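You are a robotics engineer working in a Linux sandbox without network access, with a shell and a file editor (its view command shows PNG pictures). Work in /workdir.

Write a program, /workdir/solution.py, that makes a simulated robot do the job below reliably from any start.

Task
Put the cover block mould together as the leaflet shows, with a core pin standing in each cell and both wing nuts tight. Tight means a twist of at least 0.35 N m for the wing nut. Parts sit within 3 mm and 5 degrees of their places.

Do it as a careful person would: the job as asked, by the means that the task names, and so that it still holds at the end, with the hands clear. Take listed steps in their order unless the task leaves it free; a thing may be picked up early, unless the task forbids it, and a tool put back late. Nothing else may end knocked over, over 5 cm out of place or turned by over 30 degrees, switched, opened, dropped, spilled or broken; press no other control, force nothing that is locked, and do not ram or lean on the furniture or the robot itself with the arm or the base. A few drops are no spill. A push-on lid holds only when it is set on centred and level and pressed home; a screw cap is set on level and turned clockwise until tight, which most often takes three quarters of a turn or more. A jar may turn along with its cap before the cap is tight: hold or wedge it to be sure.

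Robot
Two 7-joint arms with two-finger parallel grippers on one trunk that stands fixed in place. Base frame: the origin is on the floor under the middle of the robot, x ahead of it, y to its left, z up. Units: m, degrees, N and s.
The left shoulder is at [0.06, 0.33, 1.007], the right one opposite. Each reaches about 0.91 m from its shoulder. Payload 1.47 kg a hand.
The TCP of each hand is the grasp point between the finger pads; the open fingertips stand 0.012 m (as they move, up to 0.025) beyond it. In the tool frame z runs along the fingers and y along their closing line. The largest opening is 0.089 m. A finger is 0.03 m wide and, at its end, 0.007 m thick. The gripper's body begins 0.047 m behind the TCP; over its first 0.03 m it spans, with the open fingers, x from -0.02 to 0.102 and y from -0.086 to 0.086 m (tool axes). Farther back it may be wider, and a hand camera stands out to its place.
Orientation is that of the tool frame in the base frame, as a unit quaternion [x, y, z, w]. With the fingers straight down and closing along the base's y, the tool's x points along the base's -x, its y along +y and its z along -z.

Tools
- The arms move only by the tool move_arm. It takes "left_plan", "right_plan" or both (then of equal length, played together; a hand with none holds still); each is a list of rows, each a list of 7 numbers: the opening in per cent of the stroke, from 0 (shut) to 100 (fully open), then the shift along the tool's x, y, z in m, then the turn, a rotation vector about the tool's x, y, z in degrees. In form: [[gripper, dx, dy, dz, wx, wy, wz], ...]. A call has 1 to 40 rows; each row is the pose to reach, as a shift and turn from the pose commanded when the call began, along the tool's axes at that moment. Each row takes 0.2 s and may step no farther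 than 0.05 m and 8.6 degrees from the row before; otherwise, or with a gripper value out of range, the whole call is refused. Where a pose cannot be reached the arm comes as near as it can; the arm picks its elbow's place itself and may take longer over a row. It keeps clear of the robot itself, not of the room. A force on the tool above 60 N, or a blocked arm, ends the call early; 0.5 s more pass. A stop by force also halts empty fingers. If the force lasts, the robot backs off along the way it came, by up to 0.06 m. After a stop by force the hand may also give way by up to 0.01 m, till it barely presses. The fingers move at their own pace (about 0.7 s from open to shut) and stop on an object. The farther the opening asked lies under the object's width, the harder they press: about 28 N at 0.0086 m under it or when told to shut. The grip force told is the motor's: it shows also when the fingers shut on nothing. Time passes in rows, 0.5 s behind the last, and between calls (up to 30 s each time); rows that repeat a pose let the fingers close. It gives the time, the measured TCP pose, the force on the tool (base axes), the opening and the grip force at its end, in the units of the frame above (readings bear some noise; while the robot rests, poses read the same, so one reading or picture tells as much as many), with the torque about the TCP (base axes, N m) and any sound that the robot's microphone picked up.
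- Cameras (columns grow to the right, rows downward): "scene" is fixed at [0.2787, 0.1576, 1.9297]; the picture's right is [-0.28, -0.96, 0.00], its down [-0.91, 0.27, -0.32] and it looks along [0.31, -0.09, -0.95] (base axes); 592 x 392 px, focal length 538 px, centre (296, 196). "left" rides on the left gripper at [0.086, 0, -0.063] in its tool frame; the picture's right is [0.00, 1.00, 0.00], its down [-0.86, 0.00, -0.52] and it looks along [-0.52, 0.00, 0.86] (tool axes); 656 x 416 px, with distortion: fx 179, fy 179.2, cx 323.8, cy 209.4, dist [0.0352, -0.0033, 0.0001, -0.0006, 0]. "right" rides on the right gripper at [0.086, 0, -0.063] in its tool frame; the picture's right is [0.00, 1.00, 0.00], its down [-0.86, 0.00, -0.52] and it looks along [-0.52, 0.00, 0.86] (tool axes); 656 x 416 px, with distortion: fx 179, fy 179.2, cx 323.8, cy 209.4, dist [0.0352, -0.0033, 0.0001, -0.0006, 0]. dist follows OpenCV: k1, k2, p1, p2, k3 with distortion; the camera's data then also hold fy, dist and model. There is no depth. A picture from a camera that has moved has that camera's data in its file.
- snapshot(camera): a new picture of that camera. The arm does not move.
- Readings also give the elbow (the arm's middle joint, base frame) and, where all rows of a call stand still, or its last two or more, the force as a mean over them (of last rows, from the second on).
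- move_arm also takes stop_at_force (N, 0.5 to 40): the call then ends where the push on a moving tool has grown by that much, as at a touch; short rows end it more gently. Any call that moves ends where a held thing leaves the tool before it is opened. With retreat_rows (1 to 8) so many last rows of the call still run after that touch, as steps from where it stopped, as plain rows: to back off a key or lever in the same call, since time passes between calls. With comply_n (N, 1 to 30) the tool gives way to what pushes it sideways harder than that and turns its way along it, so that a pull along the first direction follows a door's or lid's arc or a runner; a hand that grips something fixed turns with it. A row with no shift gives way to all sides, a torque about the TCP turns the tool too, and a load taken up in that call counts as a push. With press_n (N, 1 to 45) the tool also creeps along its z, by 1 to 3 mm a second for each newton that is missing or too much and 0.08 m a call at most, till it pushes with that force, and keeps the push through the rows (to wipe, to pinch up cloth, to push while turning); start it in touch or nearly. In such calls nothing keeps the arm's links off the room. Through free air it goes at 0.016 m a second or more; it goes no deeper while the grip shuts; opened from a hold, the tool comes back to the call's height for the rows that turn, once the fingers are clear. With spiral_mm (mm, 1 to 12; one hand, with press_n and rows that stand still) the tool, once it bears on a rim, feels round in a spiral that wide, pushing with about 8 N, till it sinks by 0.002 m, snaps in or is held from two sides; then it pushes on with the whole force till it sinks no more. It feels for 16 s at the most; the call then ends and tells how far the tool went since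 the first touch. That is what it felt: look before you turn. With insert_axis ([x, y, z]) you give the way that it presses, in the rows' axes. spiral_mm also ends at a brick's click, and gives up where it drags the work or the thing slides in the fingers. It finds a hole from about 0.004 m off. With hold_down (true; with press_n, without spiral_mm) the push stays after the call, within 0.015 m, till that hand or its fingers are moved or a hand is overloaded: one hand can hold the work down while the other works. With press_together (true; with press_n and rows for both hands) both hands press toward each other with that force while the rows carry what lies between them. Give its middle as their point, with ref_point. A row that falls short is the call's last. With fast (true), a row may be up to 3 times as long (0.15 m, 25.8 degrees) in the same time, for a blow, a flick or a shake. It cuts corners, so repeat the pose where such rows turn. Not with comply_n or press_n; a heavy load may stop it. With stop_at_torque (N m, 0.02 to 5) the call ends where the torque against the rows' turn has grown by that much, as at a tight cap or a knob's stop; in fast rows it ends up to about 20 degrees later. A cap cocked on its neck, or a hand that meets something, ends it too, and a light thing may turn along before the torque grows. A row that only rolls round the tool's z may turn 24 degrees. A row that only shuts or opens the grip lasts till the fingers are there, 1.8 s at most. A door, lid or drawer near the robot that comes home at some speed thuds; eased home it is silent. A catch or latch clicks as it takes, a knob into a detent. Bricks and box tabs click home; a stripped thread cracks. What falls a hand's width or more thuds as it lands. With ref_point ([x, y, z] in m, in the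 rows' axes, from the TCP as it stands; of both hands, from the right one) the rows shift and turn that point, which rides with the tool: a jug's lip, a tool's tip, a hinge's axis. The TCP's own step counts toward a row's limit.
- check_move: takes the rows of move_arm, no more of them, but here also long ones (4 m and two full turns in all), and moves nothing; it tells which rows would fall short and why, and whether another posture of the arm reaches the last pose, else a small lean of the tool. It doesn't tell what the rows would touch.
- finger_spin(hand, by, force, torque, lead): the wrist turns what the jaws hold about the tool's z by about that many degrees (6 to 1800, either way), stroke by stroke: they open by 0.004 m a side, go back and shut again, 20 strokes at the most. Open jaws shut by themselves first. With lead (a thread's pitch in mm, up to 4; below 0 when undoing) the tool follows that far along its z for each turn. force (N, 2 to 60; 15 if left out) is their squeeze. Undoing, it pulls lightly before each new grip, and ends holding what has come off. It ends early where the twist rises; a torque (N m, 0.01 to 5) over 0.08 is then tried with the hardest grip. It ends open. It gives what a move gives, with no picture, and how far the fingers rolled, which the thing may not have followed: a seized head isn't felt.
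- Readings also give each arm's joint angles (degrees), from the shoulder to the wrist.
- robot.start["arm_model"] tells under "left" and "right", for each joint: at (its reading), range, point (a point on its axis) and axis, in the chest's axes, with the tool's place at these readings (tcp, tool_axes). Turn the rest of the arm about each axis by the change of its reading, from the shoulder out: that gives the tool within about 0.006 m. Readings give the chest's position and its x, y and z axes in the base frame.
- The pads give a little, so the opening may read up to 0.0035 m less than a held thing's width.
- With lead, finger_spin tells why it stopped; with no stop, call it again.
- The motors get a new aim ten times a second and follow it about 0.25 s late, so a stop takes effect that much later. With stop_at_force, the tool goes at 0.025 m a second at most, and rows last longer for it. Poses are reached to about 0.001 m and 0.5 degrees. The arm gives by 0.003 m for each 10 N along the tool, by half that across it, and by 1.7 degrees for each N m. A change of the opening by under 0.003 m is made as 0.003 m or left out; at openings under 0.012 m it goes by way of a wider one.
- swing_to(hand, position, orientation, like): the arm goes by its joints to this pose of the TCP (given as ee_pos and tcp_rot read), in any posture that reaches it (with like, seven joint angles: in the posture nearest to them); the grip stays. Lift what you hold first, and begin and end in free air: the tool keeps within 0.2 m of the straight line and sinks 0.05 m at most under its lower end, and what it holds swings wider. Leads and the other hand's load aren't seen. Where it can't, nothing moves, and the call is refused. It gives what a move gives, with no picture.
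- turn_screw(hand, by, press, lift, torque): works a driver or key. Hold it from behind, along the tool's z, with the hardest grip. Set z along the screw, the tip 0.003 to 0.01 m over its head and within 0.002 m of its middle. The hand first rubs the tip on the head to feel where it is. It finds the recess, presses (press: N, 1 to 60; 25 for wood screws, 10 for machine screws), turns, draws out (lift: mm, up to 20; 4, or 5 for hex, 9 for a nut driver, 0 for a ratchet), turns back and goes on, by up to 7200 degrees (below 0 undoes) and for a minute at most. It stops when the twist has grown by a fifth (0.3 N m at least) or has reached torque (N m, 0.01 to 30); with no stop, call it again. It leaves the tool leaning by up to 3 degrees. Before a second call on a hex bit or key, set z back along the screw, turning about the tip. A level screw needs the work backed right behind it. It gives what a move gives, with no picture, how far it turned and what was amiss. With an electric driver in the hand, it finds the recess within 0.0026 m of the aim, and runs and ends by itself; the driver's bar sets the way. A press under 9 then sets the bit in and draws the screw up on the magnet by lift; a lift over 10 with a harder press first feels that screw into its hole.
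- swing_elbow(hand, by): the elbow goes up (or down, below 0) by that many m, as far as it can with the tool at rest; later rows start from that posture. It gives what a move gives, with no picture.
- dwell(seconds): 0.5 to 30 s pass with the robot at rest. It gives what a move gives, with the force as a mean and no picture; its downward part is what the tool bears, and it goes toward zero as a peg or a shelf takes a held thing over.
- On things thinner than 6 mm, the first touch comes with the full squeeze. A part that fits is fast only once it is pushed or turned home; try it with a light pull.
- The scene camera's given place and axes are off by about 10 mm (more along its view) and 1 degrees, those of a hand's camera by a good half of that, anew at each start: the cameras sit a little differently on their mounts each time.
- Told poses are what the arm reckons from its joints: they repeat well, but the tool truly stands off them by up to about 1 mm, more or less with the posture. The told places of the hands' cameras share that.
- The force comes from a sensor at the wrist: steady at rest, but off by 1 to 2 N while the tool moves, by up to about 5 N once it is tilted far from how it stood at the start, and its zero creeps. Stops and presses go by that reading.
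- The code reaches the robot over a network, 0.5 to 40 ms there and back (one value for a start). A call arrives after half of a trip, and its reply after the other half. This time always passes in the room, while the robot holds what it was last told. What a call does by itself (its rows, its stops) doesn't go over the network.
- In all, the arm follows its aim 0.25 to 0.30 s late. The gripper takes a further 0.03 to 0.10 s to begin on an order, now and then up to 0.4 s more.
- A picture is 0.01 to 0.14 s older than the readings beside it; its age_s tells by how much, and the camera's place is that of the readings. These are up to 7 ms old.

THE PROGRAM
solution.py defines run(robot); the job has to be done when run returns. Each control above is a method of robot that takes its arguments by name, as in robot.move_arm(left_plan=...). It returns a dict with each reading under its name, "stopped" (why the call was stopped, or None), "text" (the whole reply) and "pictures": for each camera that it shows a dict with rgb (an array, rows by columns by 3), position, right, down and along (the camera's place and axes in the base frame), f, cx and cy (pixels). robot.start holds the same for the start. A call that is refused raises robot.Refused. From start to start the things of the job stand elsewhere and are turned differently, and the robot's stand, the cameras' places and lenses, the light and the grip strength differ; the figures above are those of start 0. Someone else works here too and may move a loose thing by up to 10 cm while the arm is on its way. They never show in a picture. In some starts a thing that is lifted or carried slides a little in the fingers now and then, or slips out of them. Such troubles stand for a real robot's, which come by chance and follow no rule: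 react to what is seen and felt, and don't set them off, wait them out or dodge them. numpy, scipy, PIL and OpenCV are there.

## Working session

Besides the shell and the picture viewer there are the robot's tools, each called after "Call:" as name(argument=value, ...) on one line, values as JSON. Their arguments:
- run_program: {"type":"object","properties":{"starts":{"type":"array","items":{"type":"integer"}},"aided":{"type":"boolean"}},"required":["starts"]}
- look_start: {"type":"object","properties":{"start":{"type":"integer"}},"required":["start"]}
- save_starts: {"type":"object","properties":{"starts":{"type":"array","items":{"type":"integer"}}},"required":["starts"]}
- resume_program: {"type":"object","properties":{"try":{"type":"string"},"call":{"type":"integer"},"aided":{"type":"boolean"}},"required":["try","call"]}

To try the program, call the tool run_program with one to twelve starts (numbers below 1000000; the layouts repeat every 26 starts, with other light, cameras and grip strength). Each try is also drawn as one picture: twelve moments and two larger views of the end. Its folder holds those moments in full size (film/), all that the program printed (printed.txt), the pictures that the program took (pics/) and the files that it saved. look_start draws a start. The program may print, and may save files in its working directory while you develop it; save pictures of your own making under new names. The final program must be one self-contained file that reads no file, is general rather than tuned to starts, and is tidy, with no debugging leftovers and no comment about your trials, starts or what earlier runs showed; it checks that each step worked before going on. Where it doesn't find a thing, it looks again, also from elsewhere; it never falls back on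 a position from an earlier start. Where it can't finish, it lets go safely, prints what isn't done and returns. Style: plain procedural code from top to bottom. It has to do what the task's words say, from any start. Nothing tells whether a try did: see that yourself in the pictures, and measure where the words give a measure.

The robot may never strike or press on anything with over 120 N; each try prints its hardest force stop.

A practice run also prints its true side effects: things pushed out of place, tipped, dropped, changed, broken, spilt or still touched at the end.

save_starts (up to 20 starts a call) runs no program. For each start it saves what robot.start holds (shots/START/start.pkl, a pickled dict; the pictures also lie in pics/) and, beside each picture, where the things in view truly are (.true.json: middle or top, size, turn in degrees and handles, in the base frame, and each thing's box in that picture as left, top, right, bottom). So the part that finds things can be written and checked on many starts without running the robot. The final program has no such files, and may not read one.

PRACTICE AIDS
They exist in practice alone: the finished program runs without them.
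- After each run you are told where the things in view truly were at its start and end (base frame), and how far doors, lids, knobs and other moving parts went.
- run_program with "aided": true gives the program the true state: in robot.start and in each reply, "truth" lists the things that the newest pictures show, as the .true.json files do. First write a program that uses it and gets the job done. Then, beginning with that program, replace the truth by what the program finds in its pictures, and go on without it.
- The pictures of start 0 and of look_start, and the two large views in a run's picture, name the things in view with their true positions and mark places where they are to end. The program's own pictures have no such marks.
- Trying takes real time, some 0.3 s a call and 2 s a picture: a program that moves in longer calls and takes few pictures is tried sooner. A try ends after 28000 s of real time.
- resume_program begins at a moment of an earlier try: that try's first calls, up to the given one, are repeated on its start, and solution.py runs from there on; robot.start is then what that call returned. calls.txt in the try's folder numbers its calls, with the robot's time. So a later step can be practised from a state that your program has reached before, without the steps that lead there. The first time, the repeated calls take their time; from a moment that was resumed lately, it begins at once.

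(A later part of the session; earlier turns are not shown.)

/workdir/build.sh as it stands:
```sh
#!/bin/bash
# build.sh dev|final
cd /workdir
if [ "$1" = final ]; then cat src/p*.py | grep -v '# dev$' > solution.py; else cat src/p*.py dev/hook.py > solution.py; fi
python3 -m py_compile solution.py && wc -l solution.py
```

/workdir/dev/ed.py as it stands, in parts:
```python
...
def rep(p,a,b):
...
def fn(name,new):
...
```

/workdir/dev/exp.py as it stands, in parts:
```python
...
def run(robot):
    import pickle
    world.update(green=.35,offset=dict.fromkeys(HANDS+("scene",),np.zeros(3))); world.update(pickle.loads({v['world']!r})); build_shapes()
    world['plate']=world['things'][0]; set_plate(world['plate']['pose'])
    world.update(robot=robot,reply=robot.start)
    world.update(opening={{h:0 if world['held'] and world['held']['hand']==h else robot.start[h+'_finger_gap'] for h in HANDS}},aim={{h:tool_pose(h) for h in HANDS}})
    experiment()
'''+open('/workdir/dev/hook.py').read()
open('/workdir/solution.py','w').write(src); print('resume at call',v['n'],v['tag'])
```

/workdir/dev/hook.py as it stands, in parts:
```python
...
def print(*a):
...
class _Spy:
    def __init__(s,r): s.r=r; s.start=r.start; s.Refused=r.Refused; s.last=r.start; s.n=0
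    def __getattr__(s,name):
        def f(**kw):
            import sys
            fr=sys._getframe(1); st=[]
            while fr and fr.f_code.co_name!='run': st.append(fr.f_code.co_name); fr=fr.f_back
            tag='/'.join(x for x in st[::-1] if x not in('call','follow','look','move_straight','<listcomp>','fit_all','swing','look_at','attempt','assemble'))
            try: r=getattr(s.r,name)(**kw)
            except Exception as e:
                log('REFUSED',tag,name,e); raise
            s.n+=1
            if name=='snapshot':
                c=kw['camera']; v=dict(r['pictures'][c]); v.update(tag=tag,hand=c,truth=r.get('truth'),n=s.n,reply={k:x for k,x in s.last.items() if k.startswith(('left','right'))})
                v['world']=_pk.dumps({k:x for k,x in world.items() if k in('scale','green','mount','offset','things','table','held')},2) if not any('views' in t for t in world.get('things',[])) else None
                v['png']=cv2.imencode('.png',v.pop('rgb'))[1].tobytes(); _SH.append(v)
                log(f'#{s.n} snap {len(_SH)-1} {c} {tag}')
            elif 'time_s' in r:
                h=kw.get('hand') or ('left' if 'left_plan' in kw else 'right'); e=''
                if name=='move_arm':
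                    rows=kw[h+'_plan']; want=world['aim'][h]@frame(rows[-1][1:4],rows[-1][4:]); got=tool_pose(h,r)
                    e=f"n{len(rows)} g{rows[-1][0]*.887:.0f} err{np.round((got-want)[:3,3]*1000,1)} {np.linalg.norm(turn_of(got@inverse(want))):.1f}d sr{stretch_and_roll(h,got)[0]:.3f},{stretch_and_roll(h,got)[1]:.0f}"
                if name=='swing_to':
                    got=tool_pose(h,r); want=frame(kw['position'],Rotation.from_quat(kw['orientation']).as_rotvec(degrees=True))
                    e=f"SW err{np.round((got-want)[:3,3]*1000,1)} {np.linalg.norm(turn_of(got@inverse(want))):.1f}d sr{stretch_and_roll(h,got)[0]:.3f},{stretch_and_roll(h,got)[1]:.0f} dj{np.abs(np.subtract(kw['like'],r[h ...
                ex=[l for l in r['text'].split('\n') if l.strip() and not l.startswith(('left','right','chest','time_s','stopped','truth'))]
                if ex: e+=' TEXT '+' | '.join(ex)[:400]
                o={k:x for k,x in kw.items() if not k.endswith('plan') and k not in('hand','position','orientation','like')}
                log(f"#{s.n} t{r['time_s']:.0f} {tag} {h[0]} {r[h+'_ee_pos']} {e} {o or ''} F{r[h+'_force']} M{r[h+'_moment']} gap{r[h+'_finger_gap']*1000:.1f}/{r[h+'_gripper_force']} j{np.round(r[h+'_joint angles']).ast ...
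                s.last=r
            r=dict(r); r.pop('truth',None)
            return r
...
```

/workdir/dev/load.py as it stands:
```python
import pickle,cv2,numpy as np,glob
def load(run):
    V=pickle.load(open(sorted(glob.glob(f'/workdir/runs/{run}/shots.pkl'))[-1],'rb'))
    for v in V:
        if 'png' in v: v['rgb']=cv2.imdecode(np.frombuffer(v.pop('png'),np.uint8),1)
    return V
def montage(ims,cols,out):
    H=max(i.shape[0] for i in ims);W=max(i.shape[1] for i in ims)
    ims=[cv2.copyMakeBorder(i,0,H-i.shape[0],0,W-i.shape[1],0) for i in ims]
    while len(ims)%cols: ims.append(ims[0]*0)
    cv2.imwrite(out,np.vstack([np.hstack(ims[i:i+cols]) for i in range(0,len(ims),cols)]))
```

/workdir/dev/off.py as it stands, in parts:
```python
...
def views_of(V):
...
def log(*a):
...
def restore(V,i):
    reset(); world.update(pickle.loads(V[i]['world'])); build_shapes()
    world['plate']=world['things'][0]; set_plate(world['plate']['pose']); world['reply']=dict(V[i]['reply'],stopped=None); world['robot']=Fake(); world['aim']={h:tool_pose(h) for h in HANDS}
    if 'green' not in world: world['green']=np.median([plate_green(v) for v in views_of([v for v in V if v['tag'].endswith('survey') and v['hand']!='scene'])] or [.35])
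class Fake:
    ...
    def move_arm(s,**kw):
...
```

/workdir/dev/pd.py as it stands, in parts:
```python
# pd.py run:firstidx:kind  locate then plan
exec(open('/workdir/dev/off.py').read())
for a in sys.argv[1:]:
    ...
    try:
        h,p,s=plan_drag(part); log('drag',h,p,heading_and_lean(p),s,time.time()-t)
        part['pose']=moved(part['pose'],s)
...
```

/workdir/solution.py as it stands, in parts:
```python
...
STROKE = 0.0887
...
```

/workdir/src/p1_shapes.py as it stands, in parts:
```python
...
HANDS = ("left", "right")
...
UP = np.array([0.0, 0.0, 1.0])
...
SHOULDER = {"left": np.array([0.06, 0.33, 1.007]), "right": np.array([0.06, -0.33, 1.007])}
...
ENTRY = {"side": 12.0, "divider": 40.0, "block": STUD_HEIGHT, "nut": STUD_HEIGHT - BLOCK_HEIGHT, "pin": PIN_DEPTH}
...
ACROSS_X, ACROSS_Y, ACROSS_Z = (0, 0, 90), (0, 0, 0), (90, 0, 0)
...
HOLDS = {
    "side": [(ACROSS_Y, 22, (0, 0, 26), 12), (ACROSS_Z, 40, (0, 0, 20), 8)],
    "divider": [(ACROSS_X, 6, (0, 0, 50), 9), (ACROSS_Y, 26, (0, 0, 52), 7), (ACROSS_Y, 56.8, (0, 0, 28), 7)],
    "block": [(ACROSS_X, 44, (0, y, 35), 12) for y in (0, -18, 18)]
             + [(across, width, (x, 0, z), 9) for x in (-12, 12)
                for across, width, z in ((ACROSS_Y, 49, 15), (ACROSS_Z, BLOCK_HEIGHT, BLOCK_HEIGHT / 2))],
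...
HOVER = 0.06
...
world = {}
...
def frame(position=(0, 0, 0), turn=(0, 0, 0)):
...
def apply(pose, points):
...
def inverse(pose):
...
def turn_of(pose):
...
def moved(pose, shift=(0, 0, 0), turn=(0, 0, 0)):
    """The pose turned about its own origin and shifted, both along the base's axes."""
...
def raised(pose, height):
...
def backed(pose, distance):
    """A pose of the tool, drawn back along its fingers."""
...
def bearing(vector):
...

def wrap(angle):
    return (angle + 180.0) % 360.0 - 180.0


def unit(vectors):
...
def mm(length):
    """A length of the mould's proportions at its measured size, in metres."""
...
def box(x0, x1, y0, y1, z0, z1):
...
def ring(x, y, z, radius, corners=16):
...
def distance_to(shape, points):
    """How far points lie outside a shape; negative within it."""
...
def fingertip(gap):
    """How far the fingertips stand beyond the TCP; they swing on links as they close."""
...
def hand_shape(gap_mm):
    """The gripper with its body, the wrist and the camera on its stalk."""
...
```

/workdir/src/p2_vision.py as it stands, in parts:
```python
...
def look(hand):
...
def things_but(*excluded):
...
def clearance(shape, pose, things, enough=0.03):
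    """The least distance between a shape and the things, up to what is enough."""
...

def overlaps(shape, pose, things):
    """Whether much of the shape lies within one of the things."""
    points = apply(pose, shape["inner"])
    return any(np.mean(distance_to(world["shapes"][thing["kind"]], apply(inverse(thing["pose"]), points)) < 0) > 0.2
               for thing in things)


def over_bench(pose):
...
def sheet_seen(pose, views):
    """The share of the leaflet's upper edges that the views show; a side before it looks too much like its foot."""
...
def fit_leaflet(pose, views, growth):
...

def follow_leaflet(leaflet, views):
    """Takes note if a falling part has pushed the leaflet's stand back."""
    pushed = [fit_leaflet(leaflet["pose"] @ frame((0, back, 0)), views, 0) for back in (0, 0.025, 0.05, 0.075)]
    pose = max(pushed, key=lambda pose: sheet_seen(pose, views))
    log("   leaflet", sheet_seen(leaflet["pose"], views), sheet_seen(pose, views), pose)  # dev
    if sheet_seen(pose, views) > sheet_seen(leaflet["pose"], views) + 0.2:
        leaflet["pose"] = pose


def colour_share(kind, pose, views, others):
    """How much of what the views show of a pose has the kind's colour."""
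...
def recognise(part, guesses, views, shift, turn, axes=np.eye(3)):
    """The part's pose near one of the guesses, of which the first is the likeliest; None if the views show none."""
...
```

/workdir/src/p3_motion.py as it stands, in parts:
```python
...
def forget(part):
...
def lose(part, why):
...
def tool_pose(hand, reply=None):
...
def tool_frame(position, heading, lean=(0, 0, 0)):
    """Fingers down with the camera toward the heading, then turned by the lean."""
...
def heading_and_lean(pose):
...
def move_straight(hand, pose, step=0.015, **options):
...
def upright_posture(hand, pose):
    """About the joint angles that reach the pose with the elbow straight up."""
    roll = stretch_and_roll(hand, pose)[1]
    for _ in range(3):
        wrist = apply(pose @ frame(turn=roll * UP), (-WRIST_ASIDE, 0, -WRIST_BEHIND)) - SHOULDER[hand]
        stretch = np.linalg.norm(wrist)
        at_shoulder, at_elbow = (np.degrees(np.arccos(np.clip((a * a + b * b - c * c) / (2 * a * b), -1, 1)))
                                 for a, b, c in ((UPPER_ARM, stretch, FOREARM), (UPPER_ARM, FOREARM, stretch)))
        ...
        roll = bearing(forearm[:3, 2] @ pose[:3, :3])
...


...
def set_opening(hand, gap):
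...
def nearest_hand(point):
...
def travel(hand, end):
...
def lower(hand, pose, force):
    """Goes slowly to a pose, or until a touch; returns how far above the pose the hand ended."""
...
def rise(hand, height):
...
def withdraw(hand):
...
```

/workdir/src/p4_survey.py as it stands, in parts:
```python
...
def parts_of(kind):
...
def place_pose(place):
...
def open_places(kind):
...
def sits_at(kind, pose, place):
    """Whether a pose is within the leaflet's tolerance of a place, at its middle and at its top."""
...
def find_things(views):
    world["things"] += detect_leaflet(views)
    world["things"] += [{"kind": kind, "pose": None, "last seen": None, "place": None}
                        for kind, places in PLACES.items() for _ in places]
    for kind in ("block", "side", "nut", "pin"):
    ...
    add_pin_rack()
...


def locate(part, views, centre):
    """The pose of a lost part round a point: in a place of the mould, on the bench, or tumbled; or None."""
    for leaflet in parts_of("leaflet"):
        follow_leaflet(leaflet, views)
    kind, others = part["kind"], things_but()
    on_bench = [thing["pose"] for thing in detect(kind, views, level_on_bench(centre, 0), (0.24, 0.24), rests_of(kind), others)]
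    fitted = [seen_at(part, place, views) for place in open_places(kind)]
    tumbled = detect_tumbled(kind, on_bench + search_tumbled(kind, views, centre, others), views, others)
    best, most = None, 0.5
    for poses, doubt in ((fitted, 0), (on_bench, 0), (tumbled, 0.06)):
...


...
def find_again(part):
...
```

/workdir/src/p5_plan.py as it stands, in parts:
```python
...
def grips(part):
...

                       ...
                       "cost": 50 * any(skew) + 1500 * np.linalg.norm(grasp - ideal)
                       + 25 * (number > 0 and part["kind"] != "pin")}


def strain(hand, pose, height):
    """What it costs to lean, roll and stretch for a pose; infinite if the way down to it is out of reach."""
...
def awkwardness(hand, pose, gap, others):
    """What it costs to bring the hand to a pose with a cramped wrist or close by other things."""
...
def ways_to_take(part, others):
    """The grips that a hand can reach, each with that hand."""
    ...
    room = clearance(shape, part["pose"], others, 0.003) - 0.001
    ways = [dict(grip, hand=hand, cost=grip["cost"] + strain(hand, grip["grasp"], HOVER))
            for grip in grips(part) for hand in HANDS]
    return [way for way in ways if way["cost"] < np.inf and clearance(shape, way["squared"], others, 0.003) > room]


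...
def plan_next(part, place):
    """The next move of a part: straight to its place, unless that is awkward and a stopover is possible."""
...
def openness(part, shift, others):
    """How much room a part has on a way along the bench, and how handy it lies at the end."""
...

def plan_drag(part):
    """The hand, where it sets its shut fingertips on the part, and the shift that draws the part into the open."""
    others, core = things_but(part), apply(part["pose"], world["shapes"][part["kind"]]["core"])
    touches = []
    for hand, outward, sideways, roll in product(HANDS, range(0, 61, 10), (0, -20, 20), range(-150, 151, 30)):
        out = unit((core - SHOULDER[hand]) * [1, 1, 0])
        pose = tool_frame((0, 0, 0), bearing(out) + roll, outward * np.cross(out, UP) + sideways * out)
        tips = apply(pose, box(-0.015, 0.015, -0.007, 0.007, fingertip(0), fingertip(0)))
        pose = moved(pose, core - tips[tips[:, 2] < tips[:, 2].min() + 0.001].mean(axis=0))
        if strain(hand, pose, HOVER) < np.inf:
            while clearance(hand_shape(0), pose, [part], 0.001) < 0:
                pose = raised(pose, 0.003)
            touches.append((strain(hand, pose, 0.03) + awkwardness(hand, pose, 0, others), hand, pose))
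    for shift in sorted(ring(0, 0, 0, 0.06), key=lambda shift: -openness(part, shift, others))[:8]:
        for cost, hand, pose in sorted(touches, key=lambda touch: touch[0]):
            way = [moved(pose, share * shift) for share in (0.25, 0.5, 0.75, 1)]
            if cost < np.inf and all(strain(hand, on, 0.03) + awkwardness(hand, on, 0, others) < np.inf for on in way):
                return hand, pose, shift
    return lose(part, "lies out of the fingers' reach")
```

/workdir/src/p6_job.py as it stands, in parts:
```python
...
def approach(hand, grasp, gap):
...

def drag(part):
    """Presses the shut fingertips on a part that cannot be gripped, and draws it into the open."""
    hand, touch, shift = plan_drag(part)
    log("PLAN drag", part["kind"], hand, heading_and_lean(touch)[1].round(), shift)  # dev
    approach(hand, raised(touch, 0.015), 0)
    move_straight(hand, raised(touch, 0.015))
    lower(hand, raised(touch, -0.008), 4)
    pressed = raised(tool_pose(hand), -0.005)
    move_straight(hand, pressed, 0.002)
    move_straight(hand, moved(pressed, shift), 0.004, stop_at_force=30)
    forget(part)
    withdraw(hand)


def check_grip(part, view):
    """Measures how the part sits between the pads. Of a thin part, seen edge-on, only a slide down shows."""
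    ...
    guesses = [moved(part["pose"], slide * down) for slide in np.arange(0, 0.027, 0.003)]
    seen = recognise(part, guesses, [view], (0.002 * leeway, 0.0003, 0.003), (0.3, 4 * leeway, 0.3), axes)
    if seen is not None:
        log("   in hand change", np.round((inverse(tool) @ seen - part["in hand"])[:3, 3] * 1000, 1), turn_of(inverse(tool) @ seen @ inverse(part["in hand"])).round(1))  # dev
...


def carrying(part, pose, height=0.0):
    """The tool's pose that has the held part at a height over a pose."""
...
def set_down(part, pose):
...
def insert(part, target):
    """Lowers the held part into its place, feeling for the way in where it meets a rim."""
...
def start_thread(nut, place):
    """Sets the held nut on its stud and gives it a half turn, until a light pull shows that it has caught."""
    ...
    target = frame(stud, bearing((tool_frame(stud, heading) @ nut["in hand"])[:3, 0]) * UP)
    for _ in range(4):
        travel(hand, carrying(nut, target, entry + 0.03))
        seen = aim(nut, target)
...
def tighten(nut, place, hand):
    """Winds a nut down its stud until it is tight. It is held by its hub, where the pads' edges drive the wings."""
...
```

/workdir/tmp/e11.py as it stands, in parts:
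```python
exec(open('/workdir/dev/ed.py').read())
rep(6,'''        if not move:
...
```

```bash
cd /workdir && cat > tmp/e12.py <<'EOF'
exec(open('/workdir/dev/ed.py').read())
fn('take','''
def confirm(part, hand):
    """Looks whether the part is still where it was; returns the small correction to its pose."""
    known = part["pose"]
    slid_along = [known @ frame((slide, 0, 0)) for slide in np.linspace(-0.1, 0.1, 20) if part["kind"] == "side"]
    seen = recognise(part, [known] + slid_along, [look(hand)], (0.003, 0.003, 0), (0, 0, 4))
    if seen is None or np.linalg.norm((seen - known)[:3, 3]) > 0.01:
        lose(part, "is no longer where it was")
    if part["kind"] == "pin" and known[2, 2] > 0.9:
        seen[:3, :3] = known[:3, :3]
    part["pose"] = seen
    return seen @ inverse(known)


def take(part, move):
    """Grips a part and lifts it. One that is wedged askew turns square to the pads only as it comes free."""
    hand = move["hand"]
    part["failed grasps"].append(move["grasp"])
    approach(hand, move["grasp"], move["gap"])
    grasp = confirm(part, hand) @ move["grasp"]
    move_straight(hand, backed(grasp, HOVER - 0.01))
    if lower(hand, grasp, 8) > 0.004:
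        withdraw(hand)
        lose(part, "could not be reached")
    set_opening(hand, 0)
    if not -0.003 < world["reply"][hand + "_finger_gap"] - move["width"] < 0.007:
        set_opening(hand, move["gap"])
        withdraw(hand)
        lose(part, "was not gripped")
    miss = apply(inverse(tool_pose(hand)), grasp[:3, 3]) * [1, 0, 1]
    part.update({"hand": hand, "width": move["width"], "in hand": frame(miss) @ inverse(move["on part"])})
    world["held"] = part
    rise(hand, max(HOVER, mm(ENTRY[part["kind"]]) + 0.005))
    part["failed grasps"].clear()
''')
fn('drag','''
def drag(part):
    """Presses the shut fingertips on a part that cannot be gripped, and draws it into the open."""
    hand, touch, shift = plan_drag(part)
    log("PLAN drag", part["kind"], hand, heading_and_lean(touch)[1].round(), shift)  # dev
    approach(hand, raised(touch, 0.015), 0)
    touch = moved(touch, apply(confirm(part, hand), touch[:3, 3]) - touch[:3, 3])
    move_straight(hand, raised(touch, 0.015))
    lower(hand, raised(touch, -0.008), 4)
    pressed = raised(tool_pose(hand), -0.004)
    move_straight(hand, pressed, 0.002)
    move_straight(hand, moved(pressed, shift), 0.004, stop_at_force=30)
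    forget(part)
    withdraw(hand)
''')
rep(6,'''    seen = recognise(part, guesses, [view], (0.002 * leeway, 0.0003, 0.003), (0.3, 4 * leeway, 0.3), axes)
''','''    rocking = 3 if part["kind"] == "nut" else 0.3
    seen = recognise(part, guesses, [view], (0.002 * leeway, 0.0003, 0.003), (rocking, 4 * leeway, 0.3), axes)
''')
fn('work_on','''
def pair_up(kind):
    """Pairs the loose parts of a kind with the open places; first come those that lie in the mould or are under way."""
    loose, places = [part for part in parts_of(kind) if part["place"] is None], open_places(kind)
    distances = np.array([[np.linalg.norm((place_pose(place) - part["pose"])[:2, 3]) for part in loose]
                          for place in places])
    under_way = np.array([[part["bound for"] == place for part in loose] for place in places])
    costs = distances ** 2 - under_way - 2 * (distances < 0.03)
    pairs = sorted(zip(*linear_sum_assignment(costs)), key=lambda pair: min(costs[pair], 0.09 ** 2))
    return [(loose[column], places[row]) for row, column in pairs]


def advance(part, place):
    """Fits a part, or else moves it to where it can be fitted from; returns False if no hand can grip it."""
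    kind, off = part["kind"], inverse(place_pose(place)) @ part["pose"]
    if kind == "nut" and np.linalg.norm(off[:2, 3]) < 0.004 and off[2, 2] > 0.98:
        tighten(part, place, nearest_hand(part["pose"][:3, 3]))
    elif not sits_at(kind, part["pose"], place):
        move = plan_next(part, place)
        if not move:
            return False
        log("PLAN", kind, place, move["hand"], round(move["cost"]), round(move["gap"], 3), heading_and_lean(move["grasp"])[1].round(), "stays" in move and ("STOPOVER", move["stays"], move["target"][:3, 3].round(3)))  # dev
        part["bound for"] = place
        take(part, move)
        if "stays" in move:
            set_down(part, move["target"])
            if not move["stays"]:
                forget(part)
            return True
        if kind == "nut":
            start_thread(part, place)
            tighten(part, place, move["hand"])
        else:
            insert(part, move["target"])
    part["place"] = place
    return True


def work_on(kind):
    for part in parts_of(kind):
        if part["pose"] is None:
            find_again(part)
    pairs = pair_up(kind)
    if not any(advance(part, place) for part, place in pairs):
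        drag(pairs[0][0])
''')
rep(6,'''    for _ in range(4):
        travel(hand, carrying(nut''','''    for _ in range(3):
        travel(hand, carrying(nut''')
rep(4,'''    world["things"] += [{"kind": kind, "pose": None, "last seen": None, "place": None}
''','''    world["things"] += [{"kind": kind, "pose": None, "last seen": None, "place": None, "bound for": None, "failed grasps": []}
''')
rep(5,'''    ways = [dict(grip, hand=hand, cost=grip["cost"] + strain(hand, grip["grasp"], HOVER))
            for grip in grips(part) for hand in HANDS]
''','''    ways = [dict(grip, hand=hand, cost=grip["cost"] + strain(hand, grip["grasp"], HOVER))
            for grip in grips(part) for hand in HANDS]
''')
rep(5,'''                       + 25 * (number > 0 and part["kind"] != "pin")}''','''                       + 25 * (number > 0 and part["kind"] != "pin")
                       + 60 * sum(is_alike(grasp, failed) for failed in part["failed grasps"])}''')
rep(1,'''def wrap(angle):''','''def is_alike(pose, other):
    return np.linalg.norm((pose - other)[:3, 3]) < 0.012 and np.linalg.norm(pose - other) < 0.3


def wrap(angle):''')
fn('plan_drag','''
def plan_drag(part):
    """The hand, where it sets its shut fingertips on the part, and the shift that draws the part into the open."""
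    others, shape = things_but(part), world["shapes"][part["kind"]]
    core, corners = apply(part["pose"], shape["core"]), apply(part["pose"], shape["corners"])
    touches = []
    for hand, off_centre, outward, sideways in product(HANDS, (0, 0.7), range(0, 61, 10), (0, -20, 20)):
        point = core + off_centre * (min(corners, key=lambda corner: np.linalg.norm(corner - SHOULDER[hand])) - core)
        out = unit((point - SHOULDER[hand]) * [1, 1, 0])
        for roll in range(-150, 151, 30):
            pose = tool_frame((0, 0, 0), bearing(out) + roll, outward * np.cross(out, UP) + sideways * out)
            tips = apply(pose, box(-0.015, 0.015, -0.007, 0.007, fingertip(0), fingertip(0)))
            pose = moved(pose, point - tips[tips[:, 2] < tips[:, 2].min() + 0.001].mean(axis=0))
            if strain(hand, pose, HOVER) < np.inf:
                while clearance(hand_shape(0), pose, [part], 0.001) < 0:
                    pose = raised(pose, 0.003)
                cost = 100 * off_centre + strain(hand, pose, 0.03) + awkwardness(hand, pose, 0, others)
                touches.append((cost, hand, pose))
    for shift in sorted(ring(0, 0, 0, 0.06), key=lambda shift: -openness(part, shift, others))[:8]:
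        for cost, hand, pose in sorted(touches, key=lambda touch: touch[0]):
            way = [moved(pose, share * shift) for share in (0.25, 0.5, 0.75, 1)]
            if cost < np.inf and all(strain(hand, on, 0.03) + awkwardness(hand, on, 0, others) < np.inf for on in way):
                return hand, pose, shift
    return lose(part, "lies out of the fingers' reach")
''')
fn('overlaps','''
def overlaps(shape, pose, things):
    """Whether much of the shape lies within one of the things, other than in the slots of a rack."""
    points = apply(pose, shape["inner"])
    return any(np.mean(distance_to(world["shapes"][thing["kind"]], apply(inverse(thing["pose"]), points)) < 0) > 0.2
               for thing in things if not (thing["kind"].endswith("rack") and pose[2, 2] > 0.98))
''')
fn('follow_leaflet','''
def follow_leaflet(leaflet, views):
    """Takes note if a falling part has pushed the leaflet's stand back."""
    pushed = [fit_leaflet(leaflet["pose"] @ frame((0, back, 0)), views, 0) for back in (0, 0.025, 0.05, 0.075)]
    pose = max(pushed, key=lambda pose: sheet_seen(pose, views))
    log("   leaflet", sheet_seen(leaflet["pose"], views), sheet_seen(pose, views), (inverse(leaflet["pose"]) @ pose)[:2, 3].round(3))  # dev
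    if sheet_seen(pose, views) > max(sheet_seen(leaflet["pose"], views) + 0.2, 0.48):
        if (inverse(leaflet["pose"]) @ pose)[1, 3] > 0.008:
            leaflet["pose"] = pose
''')
rep(4,'''    for leaflet in parts_of("leaflet"):
        follow_leaflet(leaflet, views)
    kind, others = part["kind"], things_but()
''','''    kind, others = part["kind"], things_but()
    for leaflet in parts_of("leaflet"):
        if kind in ("side", "block") and np.linalg.norm(leaflet["pose"][:3, 3] - centre) < 0.35:
            follow_leaflet(leaflet, views)
''')
EOF
python3 tmp/e12.py && python3 - <<'EOF'
s=open('/workdir/dev/off.py').read()
s=s.replace("    if 'green' not in world:","    for t in world['things']: t.setdefault('failed grasps',[]); t.setdefault('bound for',None)\n    if 'green' not in world:")
open('/workdir/dev/off.py','w').write(s)
EOF
python3 dev/pd.py 026_start16:41:block 026_start15:59:pin 026_start23:41:side 2>&1 | grep -v recognise
cat > tmp/t1.py <<'EOF'
exec(open('/workdir/dev/off.py').read())
V=load('026_start15')
for i in (45,47,48,49,50,57):
    restore(V,i); w=views_of([V[i]])[0]; p=world['held']; p=[t for t in world['things'] if t is p][0]
    check_grip(p,w); print(i,'tilt',turn_of(p['pose']@inverse(frame(turn=bearing(p['pose'][:3,0])*UP))).round(1),[t['tilt'] for t in w['truth'] if 'nut' in t['name']])
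V=load('026_start22'); restore(V,27); w=views_of([V[27]])[0]; look=lambda h:w
for p in parts_of('side'):
    try: confirm(p,'right')
    except RuntimeError as e: print(e)
EOF
python3 tmp/t1.py
```

```text
   leaflet 0.314 0.356 [ 0.    -0.002]
   found block bench 0.955 <0.9608 -0.1306 0.7393 y-43.7 t0.0>
locate 8.525816440582275
026_start16:41:block (-103.0, 0, 0, 0) None 1.7379200458526611
026_start16:41:block (103.0, 0, 0, 0) None 1.5679237842559814
a block lies out of the fingers' reach
   found pin bench 0.773 <0.6866 -0.1144 0.7446 y-149.7 t0.0>
locate 7.080571174621582
026_start15:59:pin (-56.0, 0, -12.0, 0) ('left', np.float64(104.09292010625308), None) 2.7457263469696045
026_start15:59:pin (0, 0, -12.0, 0) ('right', np.float64(87.2889774716756), None) 2.9058432579040527
026_start15:59:pin (56.0, 0, -12.0, 0) ('right', np.float64(53.127450280584625), None) 1.7125020027160645
drag right <0.6866 -0.1144 0.8516 y19.0 t180.0> (np.float64(18.991930708859517), array([-0., -0.,  0.])) [-0.06  0.    0.  ] 4.224
 then ('right', np.float64(51.71952178944423), None)
   leaflet 0.618 0.574 [-0.  0.]
   found side tumbled 0.888 <0.6873 -0.1739 0.7754 y78.5 t19.2>
   found side tumbled 0.89 <0.7001 -0.1786 0.8144 y-101.5 t160.7>
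   found side tumbled 0.891 <0.7001 -0.1785 0.8144 y-101.5 t160.8>
locate 11.210965156555176
026_start23:41:side (0, 36, 0, 180) ('right', np.float64(101.3316498531714), None) 0.3043687343597412
026_start23:41:side (0, -36, 0, 0) ('right', np.float64(101.47593693927917), None) 0.25902557373046875
drag right <0.6957 -0.1766 0.8425 y13.6 t180.0> (np.float64(13.568754737910353), array([-0., -0.,  0.])) [-0.   -0.06  0.  ] 3.96
 then ('right', np.float64(154.07657337196034), True)
   recognise nut 0 0.939 0.96 <0.6533 0.2076 0.8365 y-146.5 t2.0>
   in hand change [-1.3  0.3  0.8] [ 0.2  1.8 -0. ]
45 tilt [ 1.5  1.3 -0. ] [0, 0]
   recognise nut 0 0.896 0.945 <0.6484 -0.0130 0.8352 y-106.5 t3.1>
   in hand change [-0.4 -1.1  1.1] [ 3.   0.9 -0. ]
47 tilt [-2.6  1.7 -0. ] [0, 5]
   recognise nut 0 0.941 0.992 <0.6476 -0.0121 0.8364 y-106.5 t4.3>
   in hand change [ 0.6 -1.1  0.7] [ 3.4  2.7 -0. ]
48 tilt [-2.3  3.7 -0.1] [0, 5]
   recognise nut 0 0.94 0.951 <0.6487 -0.0130 0.8369 y-106.8 t3.0>
   in hand change [-0.9 -0.9 -0.4] [ 3.1 -0.4 -0.1]
49 tilt [-3.   0.7  0. ] [0, 4]
   recognise nut 0 0.985 0.914 <0.6490 -0.0129 0.8364 y-106.7 t2.9>
   in hand change [-0.9 -0.8  0. ] [ 2.7 -1.3 -0. ]
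50 tilt [-2.9 -0.4  0. ] [0, 4]
   recognise nut 0 1.0 0.948 <0.6495 -0.0120 0.8360 y73.3 t0.9>
   in hand change [-1.1 -0.   0.8] [ 0.4  0.8 -0. ]
57 tilt [-0.1  0.8 -0. ] [0, 1]
   recognise side 0 0.682 0.82 <0.5481 0.0788 0.7296 y90.2 t0.0>
   recognise side 16 0.881 0.984 <0.5479 0.1380 0.7296 y90.2 t0.0>
   recognise side 17 0.992 0.987 <0.5478 0.1503 0.7296 y90.2 t0.0>
a side is no longer where it was
   recognise side 0 0.943 0.18 <0.4642 0.0885 0.7296 y-90.0 t0.0>
```

```bash
cd /workdir && cat > tmp/e13.py <<'EOF'
exec(open('/workdir/dev/ed.py').read())
rep(5,'''60 * sum(is_alike(grasp, failed) for failed in part["failed grasps"])}''','''60 * (sum(is_alike(grasp, failed) for failed in part["failed grasps"]) // 2)}''')
EOF
python3 tmp/e13.py; cat > tmp/t2.py <<'EOF'
exec(open('/workdir/dev/off.py').read())
V=load('026_start16'); restore(V,36)
p=max(parts_of('block'),key=lambda p:p['pose'][0,3])
for y,z,b in ((18,35,12),(30,40,10),(36,42,8),(40,44,6)):
    HOLDS['block']=[(ACROSS_X, 44, (0, 0, 35), 12)]+[(ACROSS_X, 44, (0, s*y, z), b) for s in (-1,1)]
    ways=ways_to_take(p,things_but(p))
    c=[(round(w['cost']+awkwardness(w['hand'],w['grasp'],w['gap'],things_but())) if awkwardness(w['hand'],w['grasp'],w['gap'],things_but())<1e9 else 999,w['hand']) for w in ways]
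    print(y,len(ways),sorted(c)[:4])
    for w in sorted(ways,key=lambda w:w['cost'])[:3]:
        print('   ',round(w['cost']),heading_and_lean(w['grasp']),[(t['kind'],round(clearance(hand_shape(round(1000*w['gap'])),w['grasp'],[t]),4)) for t in things_but() if clearance(hand_shape(round(1000*w['gap'])),w['grasp'],[t])<.02])
EOF
python3 tmp/t2.py
```

```text
18 96 [(999, 'right'), (999, 'right'), (999, 'right'), (999, 'right')]
    67 (np.float64(48.705217176105805), array([ 39.4445, -34.6465,   0.    ])) [('leaflet', np.float64(-0.0126)), ('block', np.float64(0.0022))]
    67 (np.float64(48.705217176105805), array([ 39.4445, -34.6465,   0.    ])) [('leaflet', np.float64(-0.0113)), ('block', np.float64(-0.0007))]
    75 (np.float64(48.70521717610582), array([ 45.0795, -39.596 ,   0.    ])) [('leaflet', np.float64(-0.0181)), ('block', np.float64(0.0018))]
30 98 [(999, 'right'), (999, 'right'), (999, 'right'), (999, 'right')]
    67 (np.float64(48.705217176105805), array([ 39.4445, -34.6465,   0.    ])) [('leaflet', np.float64(-0.0126)), ('block', np.float64(0.0022))]
    67 (np.float64(48.705217176105805), array([ 39.4445, -34.6465,   0.    ])) [('leaflet', np.float64(-0.0113)), ('block', np.float64(-0.0007))]
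    75 (np.float64(48.70521717610582), array([ 45.0795, -39.596 ,   0.    ])) [('leaflet', np.float64(-0.0181)), ('block', np.float64(0.0018))]
36 98 [(999, 'right'), (999, 'right'), (999, 'right'), (999, 'right')]
    67 (np.float64(48.705217176105805), array([ 39.4445, -34.6465,   0.    ])) [('leaflet', np.float64(-0.0126)), ('block', np.float64(0.0022))]
    67 (np.float64(48.705217176105805), array([ 39.4445, -34.6465,   0.    ])) [('leaflet', np.float64(-0.0113)), ('block', np.float64(-0.0007))]
    75 (np.float64(48.70521717610582), array([ 45.0795, -39.596 ,   0.    ])) [('leaflet', np.float64(-0.0181)), ('block', np.float64(0.0018))]
40 110 [(999, 'right'), (999, 'right'), (999, 'right'), (999, 'right')]
    67 (np.float64(48.705217176105805), array([ 39.4445, -34.6465,   0.    ])) [('leaflet', np.float64(-0.0126)), ('block', np.float64(0.0022))]
    67 (np.float64(48.705217176105805), array([ 39.4445, -34.6465,   0.    ])) [('leaflet', np.float64(-0.0113)), ('block', np.float64(-0.0007))]
    75 (np.float64(48.70521717610582), array([ 45.0795, -39.596 ,   0.    ])) [('leaflet', np.float64(-0.0181)), ('block', np.float64(0.0018))]
```

```bash
cd /workdir && python3 - <<'EOF'
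s=open('dev/hook.py').read()
s=s.replace("""            try: r=getattr(s.r,name)(**kw)
""","""            if INJECT and world.get('held') and s.inject(name,tag,kw): pass
            try: r=getattr(s.r,name)(**kw)
""")
s=s.replace("""    def __getattr__(s,name):
""","""    def inject(s,name,tag,kw):
        d=s.__dict__
        if 'rng' not in d:
            d['rng']=np.random.default_rng(int(s.start['pictures']['scene']['rgb'].sum())+SEED); d['fate']=None; d['drops']={}
        p=world['held']; h=p['hand']
        if tag.endswith('take/rise'):
            d['fate']=None
            if s.rng.random()<INJECT.get(p['kind'],0) and s.drops.get(p['kind'],0)<1:
                d['fate']=s.rng.choice(['rise','mid','end'],p=[.25,.25,.5]); d['count']=s.rng.integers(1,4)
            return
        if s.fate=='mid' and name=='swing_to': d['count']-=1
        if name!='snapshot' and (s.fate=='rise' or (s.fate=='mid' and s.count<0) or (s.fate and name=='move_arm')):
            log('PRINT INJECT',p['kind'],s.fate,tag); d['fate']=None; s.drops[p['kind']]=1
            g=min(100*(p['width']+.003)/STROKE,100)
            s.r.move_arm(**{h+'_plan':[[g,0,0,0,0,0,0]]*3}); s.r.move_arm(**{h+'_plan':[[0,0,0,0,0,0,0]]}); s.n+=2
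    def __getattr__(s,name):
""")
open('dev/hook.py','w').write(s)
open('build.sh','w').write('''#!/bin/bash
# build.sh dev|final [inject dict] [seed]
cd /workdir
if [ "$1" = final ]; then cat src/p*.py | grep -v '# dev$' > solution.py; else (cat src/p*.py dev/hook.py; echo "INJECT=dict(${2:-})"; echo "SEED=${3:-0}") > solution.py; fi
python3 -m py_compile solution.py && wc -l solution.py
''')
s=open('dev/exp.py').read()
s=s.replace("""+open('/workdir/dev/hook.py').read()""","""+open('/workdir/dev/hook.py').read()+'INJECT={}\\n'""")
s=s.replace("    world.update(robot=robot,reply=robot.start)","    world.update(robot=robot,reply=robot.start)\n    for t in world['things']: t.setdefault('failed grasps',[]); t.setdefault('bound for',None)")
open('dev/exp.py','w').write(s)
EOF
./build.sh final
```

```text
1784 solution.py
```

Call:
run_program(starts=[68,31,51,49])

```text
start 68: the program ran to its end; ended at 859 s after 527 calls; force stops 0; side effects: none; picture: runs/027_start68/film.png
truly, at the start (base frame, m): mould side middle [0.398, -0.237, 0.761], turned 21.0 degrees; divider plate middle [0.53, -0.566, 0.777], turned -103.0 degrees; end block middle [0.877, -0.099, 0.766], turned -41.0 degrees; mould side middle [0.67, -0.051, 0.761], turned -20.0 degrees; divider plate middle [0.518, -0.616, 0.777], turned -103.0 degrees; end block middle [0.376, -0.58, 0.766], turned -75.0 degrees; core pin middle [0.629, -0.584, 0.785], turned -103.0 degrees; core pin middle [0.617, -0.634, 0.785], turned -103.0 degrees; core pin middle [0.605, -0.684, 0.785], turned -103.0 degrees; wing nut middle [0.699, 0.069, 0.753], turned -139.0 degrees; wing nut middle [0.608, -0.744, 0.753], turned -39.0 degrees
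truly, at the end (base frame, m): mould side middle [0.602, -0.358, 0.777], turned -103.0 degrees; divider plate middle [0.645, -0.339, 0.787], turned -103.0 degrees; end block middle [0.663, -0.264, 0.782], turned -104.0 degrees; mould side middle [0.675, -0.376, 0.777], turned 77.0 degrees; divider plate middle [0.633, -0.395, 0.787], turned -103.0 degrees; end block middle [0.615, -0.47, 0.782], turned -103.0 degrees; core pin middle [0.652, -0.311, 0.783], turned -25.0 degrees; core pin middle [0.639, -0.367, 0.783], turned 0.0 degrees; core pin middle [0.625, -0.423, 0.783], turned 3.0 degrees; wing nut middle [0.663, -0.264, 0.821], turned 39.0 degrees; wing nut middle [0.614, -0.47, 0.821], turned 21.0 degrees
The mould is put together.

start 31: the program ran to its end; ended at 1085 s after 628 calls; force stops 0; side effects: none; picture: runs/027_start31/film.png
truly, at the start (base frame, m): mould side middle [0.47, 0.249, 0.759], turned -7.0 degrees; divider plate middle [0.606, -0.155, 0.774], turned -84.0 degrees; end block middle [0.531, 0.489, 0.764], turned -132.0 degrees; mould side middle [0.51, 0.348, 0.759], turned 0.0 degrees; divider plate middle [0.61, -0.202, 0.774], turned -84.0 degrees; end block middle [0.777, -0.09, 0.764], turned -16.0 degrees; core pin middle [0.705, -0.142, 0.782], turned -84.0 degrees; core pin middle [0.709, -0.189, 0.782], turned -84.0 degrees; core pin middle [0.714, -0.236, 0.782], turned -84.0 degrees; wing nut middle [0.631, 0.265, 0.752], turned -151.0 degrees; wing nut middle [0.504, 0.08, 0.752], turned 108.0 degrees
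truly, at the end (base frame, m): mould side middle [0.609, 0.068, 0.774], turned -85.0 degrees; divider plate middle [0.641, 0.097, 0.784], turned -84.0 degrees; end block middle [0.634, 0.167, 0.779], turned -84.0 degrees; mould side middle [0.677, 0.074, 0.774], turned 96.0 degrees; divider plate middle [0.647, 0.045, 0.784], turned -84.0 degrees; end block middle [0.653, -0.026, 0.779], turned -88.0 degrees; core pin middle [0.639, 0.123, 0.78], turned -161.0 degrees; core pin middle [0.644, 0.071, 0.78], turned -69.0 degrees; core pin middle [0.649, 0.018, 0.78], turned -9.0 degrees; wing nut middle [0.634, 0.168, 0.815], turned -154.0 degrees; wing nut middle [0.653, -0.026, 0.815], turned 14.0 degrees
Setback: a side slipped out of the fingers
Setback: a side is no longer where it was
Setback: a side slipped out of the fingers
Setback: a side could not be reached
Setback: a nut is no longer where it was
The mould is put together.

start 51: the program ran to its end; ended at 800 s after 503 calls; force stops 0; side effects: none; picture: runs/027_start51/film.png
truly, at the start (base frame, m): mould side middle [0.557, 0.16, 0.76], turned 16.0 degrees; divider plate middle [0.558, -0.246, 0.777], turned -94.0 degrees; end block middle [0.516, 0.383, 0.765], turned -159.0 degrees; mould side middle [0.695, 0.247, 0.76], turned -6.0 degrees; divider plate middle [0.555, -0.298, 0.777], turned -94.0 degrees; end block middle [0.532, -0.436, 0.765], turned -55.0 degrees; core pin middle [0.658, -0.247, 0.785], turned -94.0 degrees; core pin middle [0.655, -0.298, 0.785], turned -94.0 degrees; core pin middle [0.652, -0.35, 0.785], turned -94.0 degrees; wing nut middle [0.655, 0.333, 0.752], turned 171.0 degrees; wing nut middle [0.423, -0.09, 0.752], turned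 121.0 degrees
truly, at the end (base frame, m): mould side middle [0.595, -0.029, 0.777], turned -94.0 degrees; divider plate middle [0.635, -0.003, 0.787], turned -93.0 degrees; end block middle [0.639, 0.076, 0.782], turned -94.0 degrees; mould side middle [0.67, -0.034, 0.777], turned 86.0 degrees; divider plate middle [0.631, -0.06, 0.787], turned -93.0 degrees; end block middle [0.626, -0.138, 0.782], turned -94.0 degrees; core pin middle [0.636, 0.026, 0.783], turned -2.0 degrees; core pin middle [0.632, -0.032, 0.783], turned -3.0 degrees; core pin middle [0.628, -0.089, 0.783], turned -7.0 degrees; wing nut middle [0.639, 0.075, 0.821], turned 107.0 degrees; wing nut middle [0.625, -0.138, 0.821], turned 151.0 degrees
The mould is put together.

start 49: the program ran to its end; ended at 853 s after 544 calls; force stops 0; side effects: none; picture: runs/027_start49/film.png
truly, at the start (base frame, m): mould side middle [0.556, 0.039, 0.77], turned -3.0 degrees; divider plate middle [0.556, -0.377, 0.787], turned -99.0 degrees; end block middle [0.725, 0.265, 0.775], turned -11.0 degrees; mould side middle [0.614, 0.138, 0.77], turned -8.0 degrees; divider plate middle [0.549, -0.428, 0.787], turned -99.0 degrees; end block middle [0.562, -0.6, 0.775], turned 40.0 degrees; core pin middle [0.656, -0.386, 0.795], turned -99.0 degrees; core pin middle [0.648, -0.437, 0.795], turned -99.0 degrees; core pin middle [0.641, -0.489, 0.795], turned -99.0 degrees; wing nut middle [0.809, 0.087, 0.763], turned 123.0 degrees; wing nut middle [0.463, -0.369, 0.763], turned 62.0 degrees
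truly, at the end (base frame, m): mould side middle [0.611, -0.164, 0.787], turned -99.0 degrees; divider plate middle [0.653, -0.141, 0.797], turned -99.0 degrees; end block middle [0.665, -0.064, 0.792], turned -99.0 degrees; mould side middle [0.685, -0.175, 0.787], turned 81.0 degrees; divider plate middle [0.645, -0.198, 0.797], turned -98.0 degrees; end block middle [0.633, -0.275, 0.792], turned 81.0 degrees; core pin middle [0.657, -0.112, 0.793], turned -23.0 degrees; core pin middle [0.648, -0.169, 0.793], turned -9.0 degrees; core pin middle [0.64, -0.226, 0.793], turned 5.0 degrees; wing nut middle [0.664, -0.064, 0.831], turned -5.0 degrees; wing nut middle [0.632, -0.275, 0.831], turned -21.0 degrees
Setback: a side was not gripped
The mould is put together.
```

```bash
cd /workdir && cp solution.py tmp/final_027.py && ./build.sh dev
```

```text
1869 solution.py
```

Call:
run_program(starts=[31,49,68,16], aided=true)

```text
start 31: the program ran to its end; ended at 935 s after 563 calls; force stops 0; side effects: none; picture: runs/028_start31/film.png
truly, at the start (base frame, m): mould side middle [0.47, 0.249, 0.759], turned -7.0 degrees; divider plate middle [0.606, -0.155, 0.774], turned -84.0 degrees; end block middle [0.531, 0.489, 0.764], turned -132.0 degrees; mould side middle [0.51, 0.348, 0.759], turned 0.0 degrees; divider plate middle [0.61, -0.202, 0.774], turned -84.0 degrees; end block middle [0.777, -0.09, 0.764], turned -16.0 degrees; core pin middle [0.705, -0.142, 0.782], turned -84.0 degrees; core pin middle [0.709, -0.189, 0.782], turned -84.0 degrees; core pin middle [0.714, -0.236, 0.782], turned -84.0 degrees; wing nut middle [0.631, 0.265, 0.752], turned -151.0 degrees; wing nut middle [0.504, 0.08, 0.752], turned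 108.0 degrees
truly, at the end (base frame, m): mould side middle [0.61, 0.067, 0.774], turned -84.0 degrees; divider plate middle [0.642, 0.097, 0.784], turned -84.0 degrees; end block middle [0.634, 0.168, 0.779], turned -85.0 degrees; mould side middle [0.678, 0.074, 0.774], turned 96.0 degrees; divider plate middle [0.647, 0.044, 0.784], turned -84.0 degrees; end block middle [0.654, -0.025, 0.779], turned -85.0 degrees; core pin middle [0.639, 0.124, 0.78], turned 159.0 degrees; core pin middle [0.643, 0.071, 0.78], turned -40.0 degrees; core pin middle [0.649, 0.019, 0.78], turned -7.0 degrees; wing nut middle [0.634, 0.168, 0.815], turned -151.0 degrees; wing nut middle [0.653, -0.026, 0.815], turned 14.0 degrees
Setback: a pin slipped out of the fingers
The mould is put together.

start 49: the program ran to its end; ended at 1233 s after 728 calls; force stops 0; side effects: none; picture: runs/028_start49/film.png
truly, at the start (base frame, m): mould side middle [0.556, 0.039, 0.77], turned -3.0 degrees; divider plate middle [0.556, -0.377, 0.787], turned -99.0 degrees; end block middle [0.725, 0.265, 0.775], turned -11.0 degrees; mould side middle [0.614, 0.138, 0.77], turned -8.0 degrees; divider plate middle [0.549, -0.428, 0.787], turned -99.0 degrees; end block middle [0.562, -0.6, 0.775], turned 40.0 degrees; core pin middle [0.656, -0.386, 0.795], turned -99.0 degrees; core pin middle [0.648, -0.437, 0.795], turned -99.0 degrees; core pin middle [0.641, -0.489, 0.795], turned -99.0 degrees; wing nut middle [0.809, 0.087, 0.763], turned 123.0 degrees; wing nut middle [0.463, -0.369, 0.763], turned 62.0 degrees
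truly, at the end (base frame, m): mould side middle [0.611, -0.164, 0.787], turned -99.0 degrees; divider plate middle [0.653, -0.141, 0.797], turned -99.0 degrees; end block middle [0.665, -0.064, 0.792], turned 81.0 degrees; mould side middle [0.685, -0.175, 0.787], turned 81.0 degrees; divider plate middle [0.643, -0.198, 0.797], turned -98.0 degrees; end block middle [0.633, -0.275, 0.792], turned 81.0 degrees; core pin middle [0.657, -0.112, 0.793], turned 5.0 degrees; core pin middle [0.649, -0.169, 0.793], turned -8.0 degrees; core pin middle [0.64, -0.227, 0.793], turned 6.0 degrees; wing nut middle [0.664, -0.064, 0.831], turned -3.0 degrees; wing nut middle [0.632, -0.275, 0.831], turned -22.0 degrees
Setback: a block slipped out of the fingers
Setback: a block slipped out of the fingers
The mould is put together.

start 68: the program ran to its end; ended at 866 s after 525 calls; force stops 0; side effects: none; picture: runs/028_start68/film.png
truly, at the start (base frame, m): mould side middle [0.398, -0.237, 0.761], turned 21.0 degrees; divider plate middle [0.53, -0.566, 0.777], turned -103.0 degrees; end block middle [0.877, -0.099, 0.766], turned -41.0 degrees; mould side middle [0.67, -0.051, 0.761], turned -20.0 degrees; divider plate middle [0.518, -0.616, 0.777], turned -103.0 degrees; end block middle [0.376, -0.58, 0.766], turned -75.0 degrees; core pin middle [0.629, -0.584, 0.785], turned -103.0 degrees; core pin middle [0.617, -0.634, 0.785], turned -103.0 degrees; core pin middle [0.605, -0.684, 0.785], turned -103.0 degrees; wing nut middle [0.699, 0.069, 0.753], turned -139.0 degrees; wing nut middle [0.608, -0.744, 0.753], turned -39.0 degrees
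truly, at the end (base frame, m): mould side middle [0.602, -0.358, 0.777], turned -103.0 degrees; divider plate middle [0.646, -0.339, 0.787], turned -103.0 degrees; end block middle [0.664, -0.264, 0.782], turned -103.0 degrees; mould side middle [0.675, -0.375, 0.777], turned 77.0 degrees; divider plate middle [0.632, -0.395, 0.787], turned -103.0 degrees; end block middle [0.614, -0.47, 0.782], turned -104.0 degrees; core pin middle [0.652, -0.311, 0.783], turned -25.0 degrees; core pin middle [0.639, -0.366, 0.783], turned 1.0 degrees; core pin middle [0.625, -0.423, 0.783], turned 4.0 degrees; wing nut middle [0.663, -0.264, 0.821], turned 41.0 degrees; wing nut middle [0.614, -0.47, 0.821], turned -159.0 degrees
Setback: a nut was not gripped
The mould is put together.

start 16: the program ran to its end; ended at 896 s after 540 calls; force stops 0; side effects: none; picture: runs/028_start16/film.png
truly, at the start (base frame, m): mould side middle [0.398, -0.237, 0.761], turned 21.0 degrees; divider plate middle [0.53, -0.566, 0.777], turned -103.0 degrees; end block middle [0.877, -0.099, 0.766], turned -41.0 degrees; mould side middle [0.67, -0.051, 0.761], turned -20.0 degrees; divider plate middle [0.518, -0.616, 0.777], turned -103.0 degrees; end block middle [0.376, -0.58, 0.766], turned -75.0 degrees; core pin middle [0.629, -0.584, 0.785], turned -103.0 degrees; core pin middle [0.617, -0.634, 0.785], turned -103.0 degrees; core pin middle [0.605, -0.684, 0.785], turned -103.0 degrees; wing nut middle [0.699, 0.069, 0.753], turned -139.0 degrees; wing nut middle [0.608, -0.744, 0.753], turned -39.0 degrees
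truly, at the end (base frame, m): mould side middle [0.602, -0.358, 0.777], turned -103.0 degrees; divider plate middle [0.646, -0.339, 0.787], turned -103.0 degrees; end block middle [0.664, -0.263, 0.782], turned -104.0 degrees; mould side middle [0.675, -0.376, 0.777], turned 77.0 degrees; divider plate middle [0.633, -0.395, 0.787], turned -103.0 degrees; end block middle [0.615, -0.47, 0.782], turned -104.0 degrees; core pin middle [0.652, -0.31, 0.783], turned -13.0 degrees; core pin middle [0.639, -0.367, 0.783], turned -12.0 degrees; core pin middle [0.626, -0.423, 0.783], turned 1.0 degrees; wing nut middle [0.663, -0.264, 0.821], turned 36.0 degrees; wing nut middle [0.614, -0.47, 0.821], turned 19.0 degrees
Setback: a nut is no longer where it was
The mould is put together.
```

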